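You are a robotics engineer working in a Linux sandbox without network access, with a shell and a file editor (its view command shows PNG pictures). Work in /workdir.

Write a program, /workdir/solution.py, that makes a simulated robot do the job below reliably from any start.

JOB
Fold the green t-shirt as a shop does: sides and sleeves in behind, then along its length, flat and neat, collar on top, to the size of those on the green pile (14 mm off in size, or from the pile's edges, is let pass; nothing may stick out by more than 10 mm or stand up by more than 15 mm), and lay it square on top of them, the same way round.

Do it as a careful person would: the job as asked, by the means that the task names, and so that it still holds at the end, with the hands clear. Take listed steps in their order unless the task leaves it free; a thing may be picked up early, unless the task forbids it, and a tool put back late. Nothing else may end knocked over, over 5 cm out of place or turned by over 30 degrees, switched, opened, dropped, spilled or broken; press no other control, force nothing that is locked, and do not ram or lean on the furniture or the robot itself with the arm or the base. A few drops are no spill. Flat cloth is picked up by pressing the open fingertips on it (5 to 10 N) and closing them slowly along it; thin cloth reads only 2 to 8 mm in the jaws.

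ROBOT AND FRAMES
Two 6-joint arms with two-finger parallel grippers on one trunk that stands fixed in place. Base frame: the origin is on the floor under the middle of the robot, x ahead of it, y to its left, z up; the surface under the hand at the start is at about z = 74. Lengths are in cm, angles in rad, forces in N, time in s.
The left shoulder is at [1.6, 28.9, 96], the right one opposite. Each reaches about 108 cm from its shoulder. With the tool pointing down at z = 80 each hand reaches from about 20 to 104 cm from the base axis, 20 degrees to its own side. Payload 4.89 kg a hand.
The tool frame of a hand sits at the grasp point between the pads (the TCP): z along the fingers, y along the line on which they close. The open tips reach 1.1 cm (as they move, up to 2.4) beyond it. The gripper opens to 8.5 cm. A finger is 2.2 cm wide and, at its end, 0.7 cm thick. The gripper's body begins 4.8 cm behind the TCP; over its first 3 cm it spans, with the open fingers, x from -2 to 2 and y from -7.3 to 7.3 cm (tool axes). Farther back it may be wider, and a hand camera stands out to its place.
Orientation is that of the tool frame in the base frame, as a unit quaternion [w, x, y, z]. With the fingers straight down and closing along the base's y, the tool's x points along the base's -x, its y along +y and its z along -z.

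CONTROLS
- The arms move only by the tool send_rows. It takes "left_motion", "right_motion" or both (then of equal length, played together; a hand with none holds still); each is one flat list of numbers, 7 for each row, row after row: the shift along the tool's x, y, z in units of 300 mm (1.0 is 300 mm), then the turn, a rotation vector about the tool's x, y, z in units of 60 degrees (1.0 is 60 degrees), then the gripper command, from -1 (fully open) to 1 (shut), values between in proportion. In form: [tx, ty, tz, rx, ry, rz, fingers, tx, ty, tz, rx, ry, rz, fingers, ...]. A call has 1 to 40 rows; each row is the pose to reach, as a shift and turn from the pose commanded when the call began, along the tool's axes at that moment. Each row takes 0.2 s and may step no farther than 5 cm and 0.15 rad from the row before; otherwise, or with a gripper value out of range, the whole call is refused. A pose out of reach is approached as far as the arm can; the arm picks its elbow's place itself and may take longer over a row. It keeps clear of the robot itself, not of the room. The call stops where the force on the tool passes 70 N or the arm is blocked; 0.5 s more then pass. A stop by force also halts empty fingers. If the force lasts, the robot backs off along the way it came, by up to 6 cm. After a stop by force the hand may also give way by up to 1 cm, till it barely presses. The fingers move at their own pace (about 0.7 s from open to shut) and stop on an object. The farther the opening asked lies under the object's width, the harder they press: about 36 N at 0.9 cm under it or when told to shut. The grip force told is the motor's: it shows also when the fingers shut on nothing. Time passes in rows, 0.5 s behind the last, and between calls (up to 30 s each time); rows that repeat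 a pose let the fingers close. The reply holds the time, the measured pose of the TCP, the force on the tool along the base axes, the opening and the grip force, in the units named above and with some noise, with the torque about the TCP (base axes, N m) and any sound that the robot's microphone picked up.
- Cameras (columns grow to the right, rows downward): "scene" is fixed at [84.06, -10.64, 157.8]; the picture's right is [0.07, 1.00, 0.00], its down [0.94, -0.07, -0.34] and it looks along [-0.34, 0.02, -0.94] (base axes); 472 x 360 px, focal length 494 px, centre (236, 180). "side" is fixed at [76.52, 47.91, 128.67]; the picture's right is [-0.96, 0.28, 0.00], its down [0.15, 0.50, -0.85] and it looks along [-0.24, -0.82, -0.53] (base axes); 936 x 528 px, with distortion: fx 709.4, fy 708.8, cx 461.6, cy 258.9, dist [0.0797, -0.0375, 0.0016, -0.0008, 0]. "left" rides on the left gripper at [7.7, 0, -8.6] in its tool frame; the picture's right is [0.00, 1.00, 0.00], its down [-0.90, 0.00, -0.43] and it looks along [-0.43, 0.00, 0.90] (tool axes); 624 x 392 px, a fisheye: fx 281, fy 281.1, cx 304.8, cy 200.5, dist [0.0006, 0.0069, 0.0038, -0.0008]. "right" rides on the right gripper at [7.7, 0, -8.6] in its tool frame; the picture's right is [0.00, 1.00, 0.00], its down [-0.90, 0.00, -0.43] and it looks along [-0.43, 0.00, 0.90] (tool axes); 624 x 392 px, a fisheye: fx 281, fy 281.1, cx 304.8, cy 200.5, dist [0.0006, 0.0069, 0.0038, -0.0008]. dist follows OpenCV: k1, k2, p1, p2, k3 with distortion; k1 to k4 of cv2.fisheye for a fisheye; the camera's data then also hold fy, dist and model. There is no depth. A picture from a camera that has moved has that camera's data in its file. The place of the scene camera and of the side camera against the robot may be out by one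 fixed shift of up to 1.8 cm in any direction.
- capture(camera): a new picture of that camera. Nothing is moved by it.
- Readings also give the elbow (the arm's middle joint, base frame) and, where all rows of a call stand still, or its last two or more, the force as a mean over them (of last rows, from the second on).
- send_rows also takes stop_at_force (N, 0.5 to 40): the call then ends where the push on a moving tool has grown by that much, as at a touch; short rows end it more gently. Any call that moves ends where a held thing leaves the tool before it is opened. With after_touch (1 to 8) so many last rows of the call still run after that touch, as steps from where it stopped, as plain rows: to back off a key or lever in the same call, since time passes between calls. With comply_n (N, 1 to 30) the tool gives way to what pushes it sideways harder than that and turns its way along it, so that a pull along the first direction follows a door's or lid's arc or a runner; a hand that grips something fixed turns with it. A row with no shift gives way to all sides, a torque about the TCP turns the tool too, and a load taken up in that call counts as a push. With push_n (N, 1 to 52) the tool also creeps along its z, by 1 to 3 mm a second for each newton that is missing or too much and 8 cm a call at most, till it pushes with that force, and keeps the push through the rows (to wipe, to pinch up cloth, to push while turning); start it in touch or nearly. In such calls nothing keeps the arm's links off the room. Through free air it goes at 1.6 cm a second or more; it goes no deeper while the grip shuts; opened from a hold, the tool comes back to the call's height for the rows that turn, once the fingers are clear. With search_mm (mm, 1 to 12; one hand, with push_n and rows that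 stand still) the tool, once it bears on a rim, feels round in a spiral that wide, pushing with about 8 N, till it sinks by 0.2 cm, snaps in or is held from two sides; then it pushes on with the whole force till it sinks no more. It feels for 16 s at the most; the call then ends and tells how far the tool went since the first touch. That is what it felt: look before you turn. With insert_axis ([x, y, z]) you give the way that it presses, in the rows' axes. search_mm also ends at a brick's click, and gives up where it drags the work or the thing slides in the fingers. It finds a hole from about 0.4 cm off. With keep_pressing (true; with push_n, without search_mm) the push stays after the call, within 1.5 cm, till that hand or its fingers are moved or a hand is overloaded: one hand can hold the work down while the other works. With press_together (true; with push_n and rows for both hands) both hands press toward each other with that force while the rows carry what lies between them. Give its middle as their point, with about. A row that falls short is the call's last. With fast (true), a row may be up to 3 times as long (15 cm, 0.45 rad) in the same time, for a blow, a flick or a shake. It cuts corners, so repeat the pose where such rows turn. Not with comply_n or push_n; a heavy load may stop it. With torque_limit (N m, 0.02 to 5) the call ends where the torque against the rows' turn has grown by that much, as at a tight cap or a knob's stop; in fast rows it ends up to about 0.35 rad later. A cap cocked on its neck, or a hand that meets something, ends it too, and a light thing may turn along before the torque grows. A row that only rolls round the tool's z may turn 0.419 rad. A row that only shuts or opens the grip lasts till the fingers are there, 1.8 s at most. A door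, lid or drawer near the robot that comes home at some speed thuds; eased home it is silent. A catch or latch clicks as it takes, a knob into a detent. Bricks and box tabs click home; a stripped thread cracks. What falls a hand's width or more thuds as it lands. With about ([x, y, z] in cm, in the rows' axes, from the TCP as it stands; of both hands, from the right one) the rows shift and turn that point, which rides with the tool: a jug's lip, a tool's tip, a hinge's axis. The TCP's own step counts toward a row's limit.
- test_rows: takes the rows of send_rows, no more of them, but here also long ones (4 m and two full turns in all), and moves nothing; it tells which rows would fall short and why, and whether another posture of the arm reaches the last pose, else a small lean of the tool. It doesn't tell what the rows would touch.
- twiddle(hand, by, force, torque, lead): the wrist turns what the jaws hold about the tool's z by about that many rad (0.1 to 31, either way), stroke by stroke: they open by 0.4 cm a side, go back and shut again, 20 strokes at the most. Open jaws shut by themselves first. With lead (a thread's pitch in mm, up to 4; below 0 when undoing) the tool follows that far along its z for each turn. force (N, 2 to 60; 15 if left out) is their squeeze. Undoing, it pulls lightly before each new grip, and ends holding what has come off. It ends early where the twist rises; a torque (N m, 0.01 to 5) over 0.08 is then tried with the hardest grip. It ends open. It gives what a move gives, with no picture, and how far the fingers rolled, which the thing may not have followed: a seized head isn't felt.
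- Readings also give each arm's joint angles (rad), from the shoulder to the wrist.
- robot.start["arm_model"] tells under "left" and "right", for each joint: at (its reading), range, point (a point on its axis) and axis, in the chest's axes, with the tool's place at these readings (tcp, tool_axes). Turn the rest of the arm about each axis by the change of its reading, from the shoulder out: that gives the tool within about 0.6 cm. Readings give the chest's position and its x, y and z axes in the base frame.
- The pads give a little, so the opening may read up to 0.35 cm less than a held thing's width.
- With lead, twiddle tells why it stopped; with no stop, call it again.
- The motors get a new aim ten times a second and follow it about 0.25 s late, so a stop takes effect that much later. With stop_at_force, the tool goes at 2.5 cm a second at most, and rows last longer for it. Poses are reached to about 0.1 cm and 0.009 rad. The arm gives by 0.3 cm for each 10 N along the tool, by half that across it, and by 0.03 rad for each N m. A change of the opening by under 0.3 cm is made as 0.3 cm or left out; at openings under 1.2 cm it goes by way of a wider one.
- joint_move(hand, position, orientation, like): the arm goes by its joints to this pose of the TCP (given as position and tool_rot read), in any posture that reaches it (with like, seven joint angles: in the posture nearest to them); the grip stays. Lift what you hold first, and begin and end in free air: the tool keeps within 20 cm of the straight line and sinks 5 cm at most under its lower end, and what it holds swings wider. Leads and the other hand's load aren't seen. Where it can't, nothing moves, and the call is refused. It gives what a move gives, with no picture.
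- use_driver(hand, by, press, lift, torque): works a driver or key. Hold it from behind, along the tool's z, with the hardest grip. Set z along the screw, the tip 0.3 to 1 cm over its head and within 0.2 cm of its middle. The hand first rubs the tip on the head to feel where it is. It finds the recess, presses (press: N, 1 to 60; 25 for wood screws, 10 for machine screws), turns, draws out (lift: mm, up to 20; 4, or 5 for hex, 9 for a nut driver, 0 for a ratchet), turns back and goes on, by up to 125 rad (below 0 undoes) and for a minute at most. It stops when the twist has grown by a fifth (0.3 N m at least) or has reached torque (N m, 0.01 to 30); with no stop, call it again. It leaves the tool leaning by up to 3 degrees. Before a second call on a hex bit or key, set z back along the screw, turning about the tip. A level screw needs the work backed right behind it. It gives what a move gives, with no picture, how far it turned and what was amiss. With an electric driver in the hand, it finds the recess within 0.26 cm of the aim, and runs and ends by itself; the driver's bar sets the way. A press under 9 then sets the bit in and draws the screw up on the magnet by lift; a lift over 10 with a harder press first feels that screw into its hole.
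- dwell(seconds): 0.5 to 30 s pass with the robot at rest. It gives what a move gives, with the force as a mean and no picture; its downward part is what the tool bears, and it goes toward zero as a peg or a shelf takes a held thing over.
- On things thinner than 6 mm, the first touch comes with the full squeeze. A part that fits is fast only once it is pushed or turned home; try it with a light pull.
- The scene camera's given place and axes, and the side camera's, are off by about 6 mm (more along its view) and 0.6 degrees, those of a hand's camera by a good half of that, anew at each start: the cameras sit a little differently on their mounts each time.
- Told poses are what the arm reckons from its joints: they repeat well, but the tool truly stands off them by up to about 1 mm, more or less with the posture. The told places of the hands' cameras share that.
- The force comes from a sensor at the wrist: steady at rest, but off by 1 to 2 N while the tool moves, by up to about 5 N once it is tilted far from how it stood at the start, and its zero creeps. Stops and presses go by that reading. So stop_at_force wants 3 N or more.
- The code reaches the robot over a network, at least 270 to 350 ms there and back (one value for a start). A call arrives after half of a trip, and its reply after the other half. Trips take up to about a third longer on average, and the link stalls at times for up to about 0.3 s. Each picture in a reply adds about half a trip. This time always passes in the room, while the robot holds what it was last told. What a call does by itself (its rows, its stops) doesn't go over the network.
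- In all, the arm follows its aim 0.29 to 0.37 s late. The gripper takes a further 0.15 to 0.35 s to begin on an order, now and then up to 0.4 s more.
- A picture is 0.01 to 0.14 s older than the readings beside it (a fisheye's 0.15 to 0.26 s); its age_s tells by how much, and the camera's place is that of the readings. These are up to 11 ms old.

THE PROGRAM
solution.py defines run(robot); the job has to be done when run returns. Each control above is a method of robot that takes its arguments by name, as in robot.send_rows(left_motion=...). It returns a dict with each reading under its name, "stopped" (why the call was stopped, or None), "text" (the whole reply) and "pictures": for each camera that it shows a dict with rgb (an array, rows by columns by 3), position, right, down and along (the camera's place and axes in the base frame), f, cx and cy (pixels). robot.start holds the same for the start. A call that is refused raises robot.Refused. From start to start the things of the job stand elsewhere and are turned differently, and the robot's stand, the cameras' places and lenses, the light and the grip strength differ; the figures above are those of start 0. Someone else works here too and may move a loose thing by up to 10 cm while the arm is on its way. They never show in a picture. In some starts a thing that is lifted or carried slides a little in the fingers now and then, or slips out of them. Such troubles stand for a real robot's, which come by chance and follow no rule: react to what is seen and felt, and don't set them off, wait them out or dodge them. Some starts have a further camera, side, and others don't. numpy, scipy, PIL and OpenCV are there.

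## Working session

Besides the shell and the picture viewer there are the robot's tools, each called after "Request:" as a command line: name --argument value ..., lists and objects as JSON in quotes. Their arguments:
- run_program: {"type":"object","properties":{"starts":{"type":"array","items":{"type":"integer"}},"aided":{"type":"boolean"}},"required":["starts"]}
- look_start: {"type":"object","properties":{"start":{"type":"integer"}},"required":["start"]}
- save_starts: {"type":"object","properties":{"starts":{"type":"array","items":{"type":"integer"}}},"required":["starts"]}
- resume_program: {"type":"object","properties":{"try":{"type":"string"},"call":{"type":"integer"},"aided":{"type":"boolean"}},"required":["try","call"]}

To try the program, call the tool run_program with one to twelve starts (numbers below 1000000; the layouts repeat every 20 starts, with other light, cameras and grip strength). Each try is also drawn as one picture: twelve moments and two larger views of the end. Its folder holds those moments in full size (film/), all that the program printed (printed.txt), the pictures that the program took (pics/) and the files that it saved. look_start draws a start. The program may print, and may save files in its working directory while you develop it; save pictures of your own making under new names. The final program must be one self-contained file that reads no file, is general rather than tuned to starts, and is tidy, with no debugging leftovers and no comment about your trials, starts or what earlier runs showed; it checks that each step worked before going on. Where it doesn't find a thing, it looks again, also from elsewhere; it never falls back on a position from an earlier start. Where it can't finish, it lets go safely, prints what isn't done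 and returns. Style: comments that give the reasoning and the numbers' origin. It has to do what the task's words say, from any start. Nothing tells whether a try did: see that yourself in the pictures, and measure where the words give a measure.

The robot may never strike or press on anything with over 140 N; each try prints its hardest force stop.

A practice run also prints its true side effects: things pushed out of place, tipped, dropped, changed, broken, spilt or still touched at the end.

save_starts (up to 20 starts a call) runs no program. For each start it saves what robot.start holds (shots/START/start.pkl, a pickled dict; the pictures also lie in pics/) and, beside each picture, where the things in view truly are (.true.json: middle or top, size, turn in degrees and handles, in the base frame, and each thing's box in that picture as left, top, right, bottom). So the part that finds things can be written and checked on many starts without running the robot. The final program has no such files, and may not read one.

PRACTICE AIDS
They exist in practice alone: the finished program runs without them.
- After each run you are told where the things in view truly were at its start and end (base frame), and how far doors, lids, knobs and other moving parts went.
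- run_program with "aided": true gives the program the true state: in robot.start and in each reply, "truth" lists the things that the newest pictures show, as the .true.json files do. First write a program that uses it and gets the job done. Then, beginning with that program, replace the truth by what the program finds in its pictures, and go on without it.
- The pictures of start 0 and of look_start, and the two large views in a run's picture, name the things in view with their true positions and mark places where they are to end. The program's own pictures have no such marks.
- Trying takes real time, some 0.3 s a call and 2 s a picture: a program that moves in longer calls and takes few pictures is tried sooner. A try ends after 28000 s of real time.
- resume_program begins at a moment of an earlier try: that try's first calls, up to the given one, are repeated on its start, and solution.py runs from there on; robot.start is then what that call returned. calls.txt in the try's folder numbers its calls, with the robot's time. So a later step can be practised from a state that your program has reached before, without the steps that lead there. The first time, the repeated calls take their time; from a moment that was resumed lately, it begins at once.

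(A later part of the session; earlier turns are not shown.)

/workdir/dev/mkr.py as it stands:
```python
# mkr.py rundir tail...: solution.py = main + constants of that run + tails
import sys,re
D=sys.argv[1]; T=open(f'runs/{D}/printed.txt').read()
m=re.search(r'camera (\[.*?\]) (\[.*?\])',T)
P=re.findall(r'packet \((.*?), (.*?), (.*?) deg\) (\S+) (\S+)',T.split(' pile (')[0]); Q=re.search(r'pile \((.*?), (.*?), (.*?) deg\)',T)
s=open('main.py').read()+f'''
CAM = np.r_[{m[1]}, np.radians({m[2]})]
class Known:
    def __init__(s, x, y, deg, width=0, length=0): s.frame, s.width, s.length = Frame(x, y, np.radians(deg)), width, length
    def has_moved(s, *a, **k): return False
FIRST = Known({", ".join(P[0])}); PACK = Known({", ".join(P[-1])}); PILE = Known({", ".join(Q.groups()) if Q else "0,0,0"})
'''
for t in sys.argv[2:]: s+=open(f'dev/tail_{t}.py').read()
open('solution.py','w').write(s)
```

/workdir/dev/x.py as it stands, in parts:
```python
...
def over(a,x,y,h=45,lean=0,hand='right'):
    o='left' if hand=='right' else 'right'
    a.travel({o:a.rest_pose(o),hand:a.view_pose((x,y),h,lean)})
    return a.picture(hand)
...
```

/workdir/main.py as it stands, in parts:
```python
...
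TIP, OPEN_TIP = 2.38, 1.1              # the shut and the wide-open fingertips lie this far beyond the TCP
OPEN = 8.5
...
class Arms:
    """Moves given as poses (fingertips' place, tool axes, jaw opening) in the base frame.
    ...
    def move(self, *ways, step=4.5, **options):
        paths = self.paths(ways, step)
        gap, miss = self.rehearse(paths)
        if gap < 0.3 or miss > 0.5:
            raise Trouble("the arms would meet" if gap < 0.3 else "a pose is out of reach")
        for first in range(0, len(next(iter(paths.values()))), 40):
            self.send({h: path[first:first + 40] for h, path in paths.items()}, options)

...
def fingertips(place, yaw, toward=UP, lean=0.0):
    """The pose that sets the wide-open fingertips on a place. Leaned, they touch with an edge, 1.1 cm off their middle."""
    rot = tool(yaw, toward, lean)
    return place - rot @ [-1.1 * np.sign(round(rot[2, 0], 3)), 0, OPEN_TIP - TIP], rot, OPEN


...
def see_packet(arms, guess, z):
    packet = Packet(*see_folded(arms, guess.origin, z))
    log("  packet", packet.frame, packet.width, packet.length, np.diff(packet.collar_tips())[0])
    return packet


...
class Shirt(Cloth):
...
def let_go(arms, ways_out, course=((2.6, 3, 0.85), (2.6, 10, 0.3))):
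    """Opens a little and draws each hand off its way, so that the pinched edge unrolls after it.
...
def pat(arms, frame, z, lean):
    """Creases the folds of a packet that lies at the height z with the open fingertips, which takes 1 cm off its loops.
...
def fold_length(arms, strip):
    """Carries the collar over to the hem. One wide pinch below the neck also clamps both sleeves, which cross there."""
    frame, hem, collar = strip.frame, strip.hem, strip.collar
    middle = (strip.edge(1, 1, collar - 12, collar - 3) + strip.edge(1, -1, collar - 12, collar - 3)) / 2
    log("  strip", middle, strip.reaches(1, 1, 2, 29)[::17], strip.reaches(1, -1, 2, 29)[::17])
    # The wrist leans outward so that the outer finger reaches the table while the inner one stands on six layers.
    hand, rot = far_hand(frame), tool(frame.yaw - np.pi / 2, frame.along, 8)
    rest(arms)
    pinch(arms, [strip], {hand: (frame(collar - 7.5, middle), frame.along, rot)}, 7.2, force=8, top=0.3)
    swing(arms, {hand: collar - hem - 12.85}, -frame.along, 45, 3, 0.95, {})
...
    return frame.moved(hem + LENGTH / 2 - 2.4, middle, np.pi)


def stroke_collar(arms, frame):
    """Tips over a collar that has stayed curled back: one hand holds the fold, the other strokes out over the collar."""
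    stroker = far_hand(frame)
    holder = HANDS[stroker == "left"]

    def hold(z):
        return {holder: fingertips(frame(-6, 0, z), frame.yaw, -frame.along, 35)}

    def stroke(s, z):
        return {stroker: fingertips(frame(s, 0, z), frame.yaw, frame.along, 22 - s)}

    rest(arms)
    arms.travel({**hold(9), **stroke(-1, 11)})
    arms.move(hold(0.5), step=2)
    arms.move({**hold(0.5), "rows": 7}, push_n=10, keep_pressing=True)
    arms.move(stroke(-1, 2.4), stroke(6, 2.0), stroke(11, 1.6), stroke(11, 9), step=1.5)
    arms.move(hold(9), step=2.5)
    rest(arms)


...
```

Request:
resume_program --try "runs/048_start42" --call 54 --aided true

```text
start 42: the program ran to its end; ended at 170 s after 28 calls; force stops 0; side effects: none; picture: runs/080_start42/film.png
truly, at the start (base frame, cm): green t-shirt middle [67.5, 0.4, 74.2], its own corners (two of the hem, then the upper outer ends) [[47.9, 11.9, 74.2], [50.8, -14.9, 74.4], [78.4, -19.4, 74.3], [74.0, 22.1, 74.3]], the middle of its top edge [83.5, 2.1, 74.2], 100% lying open; duster middle [61.2, 38.0, 75.8], its own corners [[58.7, 49.2, 74.5], [60.5, 39.5, 74.1], [70.2, 29.5, 74.8], [55.1, 40.9, 74.3]], 25% lying open; folded green t-shirt middle [48.6, -36.2, 77.0], turned -61.0 degrees; folded green t-shirt middle [48.1, -35.8, 75.0], turned -64.0 degrees
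truly, at the end (base frame, cm): green t-shirt middle [64.1, 0.5, 75.5], its own corners (two of the hem, then the upper outer ends) [[71.6, 4.1, 75.1], [71.5, -3.2, 75.5], [65.4, 5.2, 76.1], [66.6, -2.6, 75.5]], the middle of its top edge [69.4, 0.5, 76.5], 29% lying open; duster middle [61.2, 38.0, 75.8], its own corners [[58.7, 49.2, 74.5], [60.5, 39.5, 74.1], [70.2, 29.5, 74.8], [55.1, 40.9, 74.3]], 25% lying open
  shirt (72.55, 0.70, -178.9 deg) 2 0.95 35.34
  strip -0.18 [8.08, 8.05, 7.77, 7.48] [7.8, 7.96, 7.87, 7.9]
P 44.5,0.3,75.1 P 47.8,0.3,83.7 P 55.8,0.5,87.7 P 63.7,0.6,85.2 P 67.0,0.7,78.0     top 5.75  packet (64.49, 0.50, -2.2 deg) 15.51 16.62 -0.9
```

```bash
cd /workdir; python3 dev/mkr.py 059_start42 truth m
```

```text
(no output)
```

Request:
resume_program --try "runs/059_start42" --call 54 --aided true

```text
start 42: the program ran to its end; ended at 172 s after 28 calls; force stops 0; side effects: none; picture: runs/081_start42/film.png
truly, at the start (base frame, cm): green t-shirt middle [67.5, 0.4, 74.2], its own corners (two of the hem, then the upper outer ends) [[47.9, 11.9, 74.2], [50.8, -14.9, 74.4], [78.4, -19.4, 74.3], [74.0, 22.1, 74.3]], the middle of its top edge [83.5, 2.1, 74.2], 100% lying open; duster middle [61.2, 38.0, 75.8], its own corners [[58.7, 49.2, 74.5], [60.5, 39.5, 74.1], [70.2, 29.5, 74.8], [55.1, 40.9, 74.3]], 25% lying open; folded green t-shirt middle [48.6, -36.2, 77.0], turned -61.0 degrees; folded green t-shirt middle [48.1, -35.8, 75.0], turned -64.0 degrees
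truly, at the end (base frame, cm): green t-shirt middle [63.6, 0.1, 75.4], its own corners (two of the hem, then the upper outer ends) [[71.6, 2.5, 75.0], [71.5, -3.5, 75.0], [64.7, 4.8, 75.6], [67.3, -3.5, 75.5]], the middle of its top edge [71.4, -0.8, 75.3], 27% lying open; duster middle [61.2, 38.0, 75.8], its own corners [[58.7, 49.2, 74.5], [60.5, 39.5, 74.1], [70.2, 29.5, 74.8], [55.1, 40.9, 74.3]], 25% lying open
  shirt (72.50, -0.36, 178.9 deg) 2 0.96 35.34
  strip -0.23 [7.63, 7.79, 7.71, 7.5] [7.64, 7.84, 7.8, 8.0]
P 44.3,0.5,75.1 P 47.6,0.4,83.7 P 55.5,0.3,87.7 P 63.5,0.1,85.2 P 66.8,0.0,78.0     top 4.35  packet (64.23, -0.18, -1.8 deg) 15.05 17.02 0.48
```

```bash
cd /workdir; for r in 080 081; do R=$r python3 dev/zs.py 5 340 9 '(left)' $(grep -o 'P [0-9.,-]*' runs/${r}*/printed.txt | cut -c3-); cp dev/s.png /tmp/$r.png; done; python3 -c "
import cv2,numpy as np; cv2.imwrite('dev/s.png',np.vstack([cv2.imread('/tmp/%s.png'%r)[:340] for r in ('080','081')]))"
```

```text
(no output)
```

View /workdir/dev/s.png

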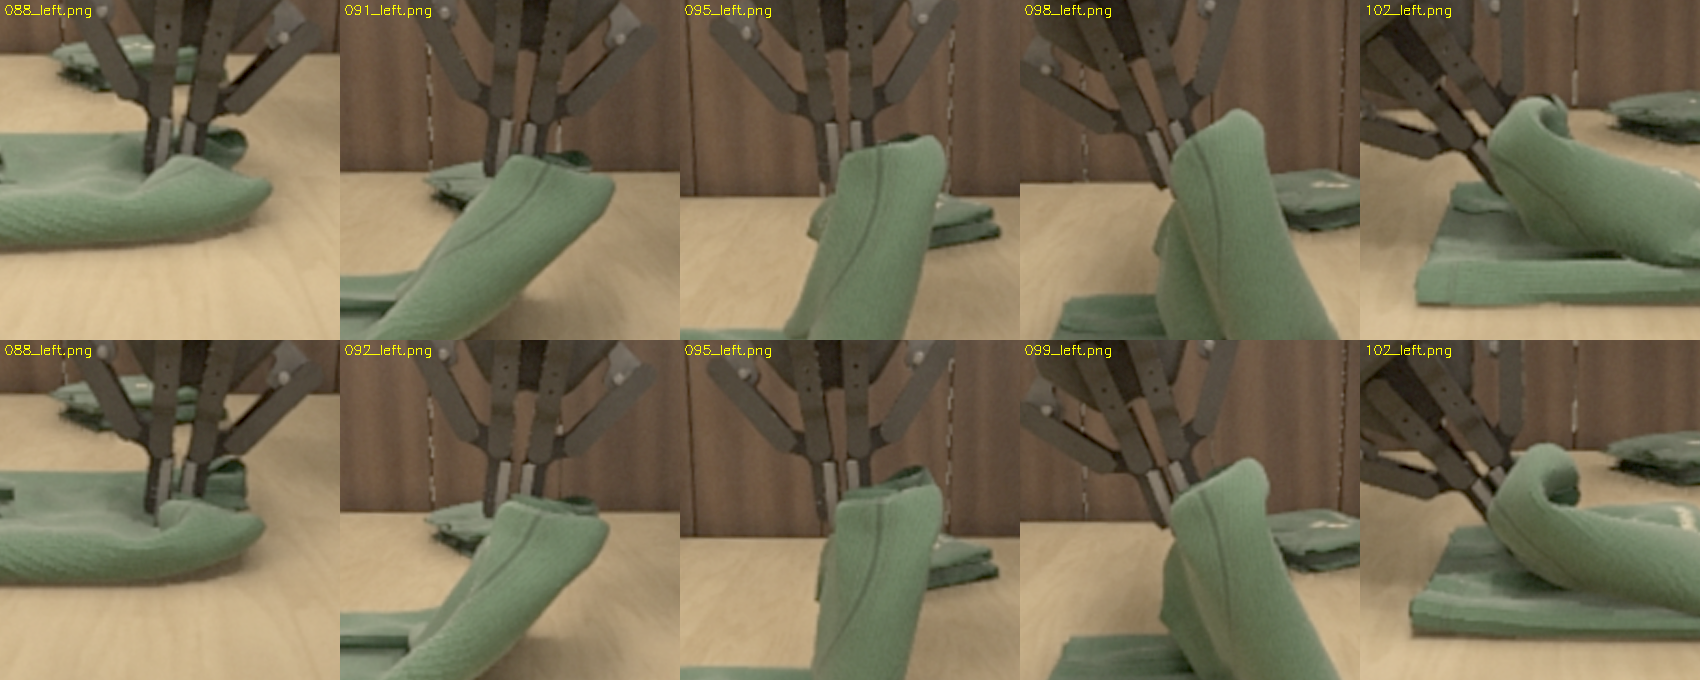

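```bash
cd /workdir; python3 - <<'E'
s=open('main.py').read()
s=s.replace('''    # The collar is now hooked back round the outer finger, which has to stay low for 6 cm to tip it over.
    let_go(arms, {hand: -frame.along}, ((1.5, 0.3, 0.7), (3, 0.2, 0.5), (5, 0.2, 0.35), (7.5, 0.3, 0.2), (7.5, 10, 0.2)))
''','''    let_go(arms, {hand: -frame.along})
''')
s=s.replace("arms.move(stroke(-1, 2.4), stroke(6, 2.0), stroke(11, 1.6), stroke(11, 9), step=1.5)","arms.move(stroke(-1, 2.7), stroke(6, 2.7), stroke(11, 2.5), stroke(11, 9), step=1.5)")
open('main.py','w').write(s)
E
cat > dev/tail_s.py <<'E'

def run(robot):
    arms = Arms(robot); arms.camera_error["right"] = CAM
    stroke_collar(arms, FIRST.frame)
    p = see_packet(arms, FIRST.frame, 2.0)
    pat(arms, p.frame, 0, 0)
    p = see_packet(arms, p.frame, 1.3)
E
python3 dev/mkr.py 056_start79 truth s
```

```text
(no output)
```

Request:
resume_program --try "runs/056_start79" --call 66 --aided true

```text
start 79: the program ran to its end; ended at 216 s after 35 calls; force stops 0; side effects: none; picture: runs/082_start79/film.png
truly, at the start (base frame, cm): green t-shirt middle [60.4, -5.7, 74.2], its own corners (two of the hem, then the upper outer ends) [[41.7, 7.2, 74.2], [42.6, -19.7, 74.4], [69.8, -26.3, 74.3], [68.5, 15.5, 74.3]], the middle of its top edge [76.4, -5.2, 74.2], 100% lying open; folded green t-shirt middle [45.5, -32.8, 77.0], turned -91.0 degrees; folded green t-shirt middle [45.1, -32.7, 75.0], turned -94.0 degrees; duster middle [61.2, 33.1, 75.8], its own corners [[58.7, 44.2, 74.5], [60.5, 34.6, 74.1], [70.1, 24.6, 74.8], [55.1, 35.9, 74.3]], 25% lying open
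truly, at the end (base frame, cm): green t-shirt middle [64.4, 1.1, 75.0], its own corners (two of the hem, then the upper outer ends) [[71.8, 3.5, 75.0], [71.7, -2.5, 75.0], [65.6, 5.7, 75.5], [68.0, -2.9, 75.0]], the middle of its top edge [73.3, 1.7, 74.5], 30% lying open; duster middle [61.2, 33.1, 75.8], its own corners [[58.7, 44.2, 74.5], [60.5, 34.6, 74.1], [70.1, 24.6, 74.8], [55.1, 35.9, 74.3]], 25% lying open
    top 3.25  packet (65.07, 0.70, 1.2 deg) 15.2 17.31 0.74
    top 2.55  packet (65.10, 0.88, 2.8 deg) 15.72 17.8 0.89
```

```bash
cd /workdir; python3 dev/mkr.py 048_start42 truth s
```

```text
(no output)
```

Request:
resume_program --try "runs/048_start42" --call 66 --aided true

```text
start 42: the program ran to its end; ended at 216 s after 35 calls; force stops 0; side effects: none; picture: runs/083_start42/film.png
truly, at the start (base frame, cm): green t-shirt middle [67.5, 0.4, 74.2], its own corners (two of the hem, then the upper outer ends) [[47.9, 11.9, 74.2], [50.8, -14.9, 74.4], [78.4, -19.4, 74.3], [74.0, 22.1, 74.3]], the middle of its top edge [83.5, 2.1, 74.2], 100% lying open; duster middle [61.2, 38.0, 75.8], its own corners [[58.7, 49.2, 74.5], [60.5, 39.5, 74.1], [70.2, 29.5, 74.8], [55.1, 40.9, 74.3]], 25% lying open; folded green t-shirt middle [48.6, -36.2, 77.0], turned -61.0 degrees; folded green t-shirt middle [48.1, -35.8, 75.0], turned -64.0 degrees
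truly, at the end (base frame, cm): green t-shirt middle [64.3, 0.4, 75.1], its own corners (two of the hem, then the upper outer ends) [[71.5, 4.1, 75.0], [71.8, -3.2, 75.0], [65.8, 5.1, 75.5], [67.0, -2.3, 75.2]], the middle of its top edge [72.2, 0.4, 74.8], 30% lying open; duster middle [61.2, 38.0, 75.8], its own corners [[58.7, 49.2, 74.5], [60.5, 39.5, 74.1], [70.2, 29.5, 74.8], [55.1, 40.9, 74.3]], 25% lying open
    top 3.85  packet (64.77, 0.49, -2.4 deg) 15.58 17.24 -0.45
    top 3.15  packet (64.86, 0.46, -2.3 deg) 16.05 17.69 -0.17
```

```bash
cd /workdir; python3 dev/mkr.py 048_start48 truth s
```

```text
(no output)
```

Request:
resume_program --try "runs/048_start48" --call 66 --aided true

```text
start 48: the program ran to its end; ended at 218 s after 35 calls; force stops 0; side effects: none; picture: runs/084_start48/film.png
truly, at the start (base frame, cm): green t-shirt middle [65.2, 2.0, 74.2], its own corners (two of the hem, then the upper outer ends) [[47.4, 16.1, 74.2], [46.5, -10.8, 74.4], [73.2, -19.2, 74.3], [74.7, 22.5, 74.3]], the middle of its top edge [81.2, 1.4, 74.2], 100% lying open; folded green t-shirt middle [70.0, -33.9, 77.0], turned -58.0 degrees; duster middle [61.2, 38.0, 75.8], its own corners [[58.7, 49.2, 74.5], [60.5, 39.5, 74.1], [70.2, 29.5, 74.8], [55.1, 40.9, 74.3]], 25% lying open; folded green t-shirt middle [69.4, -33.8, 75.0], turned -61.0 degrees
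truly, at the end (base frame, cm): green t-shirt middle [64.4, 0.3, 75.0], its own corners (two of the hem, then the upper outer ends) [[71.4, 3.6, 74.9], [71.8, -3.7, 75.0], [66.1, 5.2, 75.5], [67.6, -3.6, 74.9]], the middle of its top edge [72.7, -1.2, 74.8], 29% lying open; duster middle [61.2, 38.0, 75.8], its own corners [[58.7, 49.2, 74.5], [60.5, 39.5, 74.1], [70.2, 29.5, 74.8], [55.1, 40.9, 74.3]], 25% lying open; folded green t-shirt middle [70.0, -33.9, 77.0], turned -58.0 degrees; folded green t-shirt middle [69.4, -33.8, 75.0], turned -61.0 degrees
    top 4.85  packet (64.98, 0.18, -0.5 deg) 15.46 17.26 0.04
    top 3.15  packet (65.08, 0.10, -0.3 deg) 15.84 17.89 -0.04
```

```bash
cd /workdir; for r in 082 083 084; do R=$r python3 dev/zs.py 3 330 12 '(right)' 65,0.5,76; cp dev/s.png /tmp/$r.png; done; python3 -c "
import cv2,numpy as np; cv2.imwrite('dev/s.png',np.vstack([cv2.imread('/tmp/%s.png'%r)[:330] for r in ('082','083','084')]))"
```

```text
(no output)
```

View /workdir/dev/s.png

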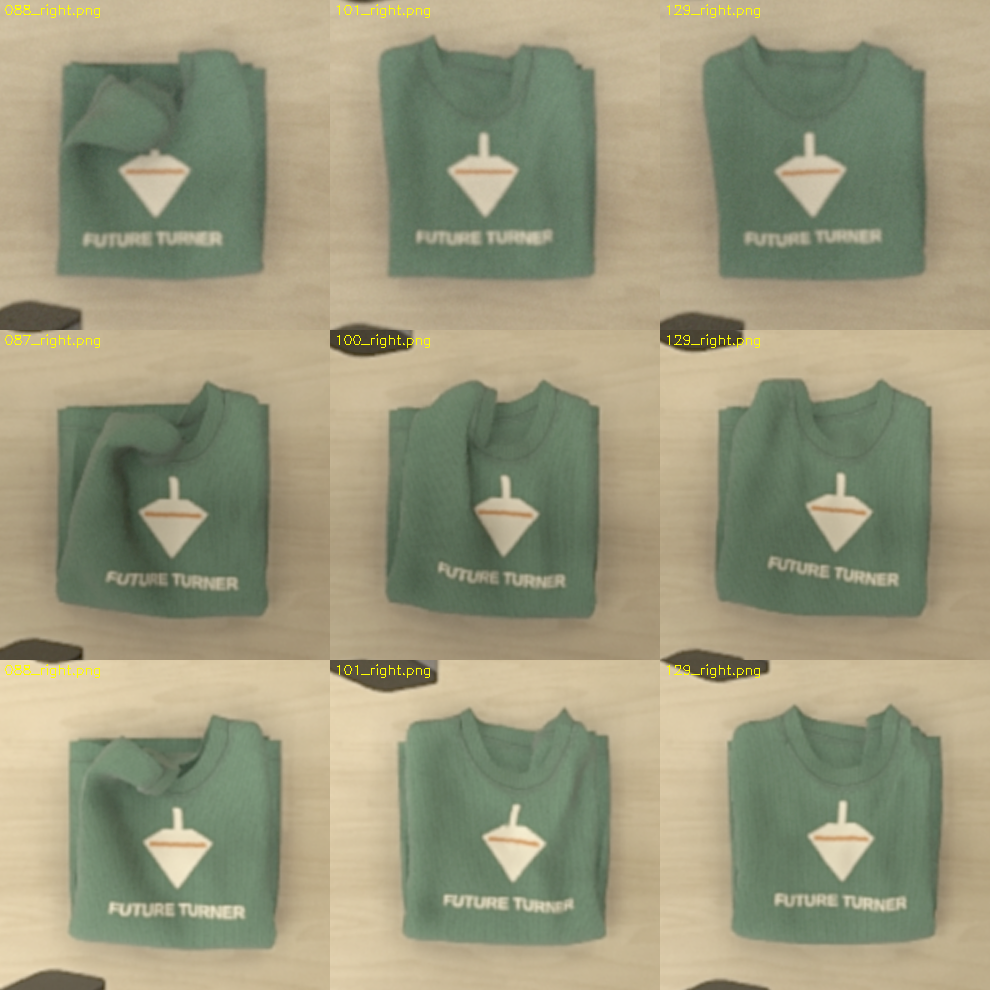

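```bash
cd /workdir; cp main.py /tmp/main_a.py; python3 - <<'E'
s=open('main.py').read()
s=s.replace('''    def stroke(s, z):
        return {stroker: fingertips(frame(s, 0, z), frame.yaw, frame.along, 22 - s)}
''','''    def stroke(s, z, jaw):
        longer = (TIP - OPEN_TIP) * (1 - (jaw / OPEN) ** 2)    # the fingers reach out farther the more they are shut
        return {stroker: (*fingertips(frame(s, 0, z + longer), frame.yaw, frame.along, 22 - s)[:2], jaw)}
''')
s=s.replace("**stroke(-1, 11)}","**stroke(-1, 11, 3)}")
s=s.replace("arms.move(stroke(-1, 2.7), stroke(6, 2.7), stroke(11, 2.5), stroke(11, 9), step=1.5)","arms.move(stroke(-1, 2.7, 3), stroke(3, 2.7, 4), stroke(7, 2.6, OPEN), stroke(11, 2.4, OPEN), stroke(11, 9, OPEN), step=1)")
open('main.py','w').write(s)
E
python3 dev/mkr.py 056_start79 truth s
```

```text
(no output)
```

Request:
resume_program --try "runs/056_start79" --call 66 --aided true

```text
start 79: the program ran to its end; ended at 220 s after 35 calls; force stops 0; side effects: none; picture: runs/085_start79/film.png
truly, at the start (base frame, cm): green t-shirt middle [60.4, -5.7, 74.2], its own corners (two of the hem, then the upper outer ends) [[41.7, 7.2, 74.2], [42.6, -19.7, 74.4], [69.8, -26.3, 74.3], [68.5, 15.5, 74.3]], the middle of its top edge [76.4, -5.2, 74.2], 100% lying open; folded green t-shirt middle [45.5, -32.8, 77.0], turned -91.0 degrees; folded green t-shirt middle [45.1, -32.7, 75.0], turned -94.0 degrees; duster middle [61.2, 33.1, 75.8], its own corners [[58.7, 44.2, 74.5], [60.5, 34.6, 74.1], [70.1, 24.6, 74.8], [55.1, 35.9, 74.3]], 25% lying open
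truly, at the end (base frame, cm): green t-shirt middle [64.4, 1.1, 75.0], its own corners (two of the hem, then the upper outer ends) [[71.8, 3.5, 75.0], [71.7, -2.6, 75.0], [65.6, 5.8, 75.5], [68.1, -2.9, 75.0]], the middle of its top edge [73.3, 1.7, 74.5], 29% lying open; duster middle [61.2, 33.1, 75.8], its own corners [[58.7, 44.2, 74.5], [60.5, 34.6, 74.1], [70.1, 24.6, 74.8], [55.1, 35.9, 74.3]], 25% lying open
    top 3.35  packet (65.11, 0.73, 1.0 deg) 15.23 17.22 0.52
    top 2.55  packet (65.17, 0.94, 2.3 deg) 15.83 17.84 0.73
```

```bash
cd /workdir; python3 dev/mkr.py 048_start42 truth s
```

```text
(no output)
```

Request:
resume_program --try "runs/048_start42" --call 66 --aided true

```text
start 42: the program ran to its end; ended at 220 s after 36 calls; force stops 0; side effects: none; picture: runs/086_start42/film.png
truly, at the start (base frame, cm): green t-shirt middle [67.5, 0.4, 74.2], its own corners (two of the hem, then the upper outer ends) [[47.9, 11.9, 74.2], [50.8, -14.9, 74.4], [78.4, -19.4, 74.3], [74.0, 22.1, 74.3]], the middle of its top edge [83.5, 2.1, 74.2], 100% lying open; duster middle [61.2, 38.0, 75.8], its own corners [[58.7, 49.2, 74.5], [60.5, 39.5, 74.1], [70.2, 29.5, 74.8], [55.1, 40.9, 74.3]], 25% lying open; folded green t-shirt middle [48.6, -36.2, 77.0], turned -61.0 degrees; folded green t-shirt middle [48.1, -35.8, 75.0], turned -64.0 degrees
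truly, at the end (base frame, cm): green t-shirt middle [64.8, 0.6, 75.0], its own corners (two of the hem, then the upper outer ends) [[72.2, 3.8, 74.9], [72.2, -3.5, 74.9], [66.7, 5.0, 75.5], [67.7, -2.4, 75.1]], the middle of its top edge [73.1, -0.3, 74.6], 29% lying open; duster middle [61.2, 38.0, 75.8], its own corners [[58.7, 49.2, 74.5], [60.5, 39.5, 74.1], [70.2, 29.5, 74.8], [55.1, 40.9, 74.3]], 25% lying open
    top 3.25  packet (65.43, 0.54, -4.2 deg) 15.57 17.13 -0.07
    top 2.75  packet (65.46, 0.50, -4.2 deg) 15.96 17.74 0.42
```

```bash
cd /workdir; python3 dev/mkr.py 048_start48 truth s
```

```text
(no output)
```

Request:
resume_program --try "runs/048_start48" --call 66 --aided true

```text
start 48: the program ran to its end; ended at 224 s after 35 calls; force stops 0; side effects: none; picture: runs/087_start48/film.png
truly, at the start (base frame, cm): green t-shirt middle [65.2, 2.0, 74.2], its own corners (two of the hem, then the upper outer ends) [[47.4, 16.1, 74.2], [46.5, -10.8, 74.4], [73.2, -19.2, 74.3], [74.7, 22.5, 74.3]], the middle of its top edge [81.2, 1.4, 74.2], 100% lying open; folded green t-shirt middle [70.0, -33.9, 77.0], turned -58.0 degrees; duster middle [61.2, 38.0, 75.8], its own corners [[58.7, 49.2, 74.5], [60.5, 39.5, 74.1], [70.2, 29.5, 74.8], [55.1, 40.9, 74.3]], 25% lying open; folded green t-shirt middle [69.4, -33.8, 75.0], turned -61.0 degrees
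truly, at the end (base frame, cm): green t-shirt middle [63.9, 0.3, 75.0], its own corners (two of the hem, then the upper outer ends) [[71.0, 3.4, 74.9], [71.3, -3.4, 75.0], [65.7, 5.4, 75.5], [66.8, -3.7, 75.0]], the middle of its top edge [72.7, -0.1, 74.5], 28% lying open; duster middle [61.2, 38.0, 75.8], its own corners [[58.7, 49.2, 74.5], [60.5, 39.5, 74.1], [70.2, 29.5, 74.8], [55.1, 40.9, 74.3]], 25% lying open; folded green t-shirt middle [70.0, -33.9, 77.0], turned -58.0 degrees; folded green t-shirt middle [69.4, -33.8, 75.0], turned -61.0 degrees
    top 3.75  packet (64.58, 0.16, -1.5 deg) 15.52 17.35 0.22
    top 2.85  packet (64.57, 0.09, -1.2 deg) 15.81 17.84 0.32
```

```bash
cd /workdir; for r in 085 086 087; do R=$r python3 dev/zs.py 3 280 12 '(right)' 65,0.5,76; cp dev/s.png /tmp/$r.png; done; python3 -c "
import cv2,numpy as np; cv2.imwrite('dev/s.png',np.hstack([cv2.imread('/tmp/%s.png'%r)[:280,280:] for r in ('085','086','087')]))"
```

```text
(no output)
```

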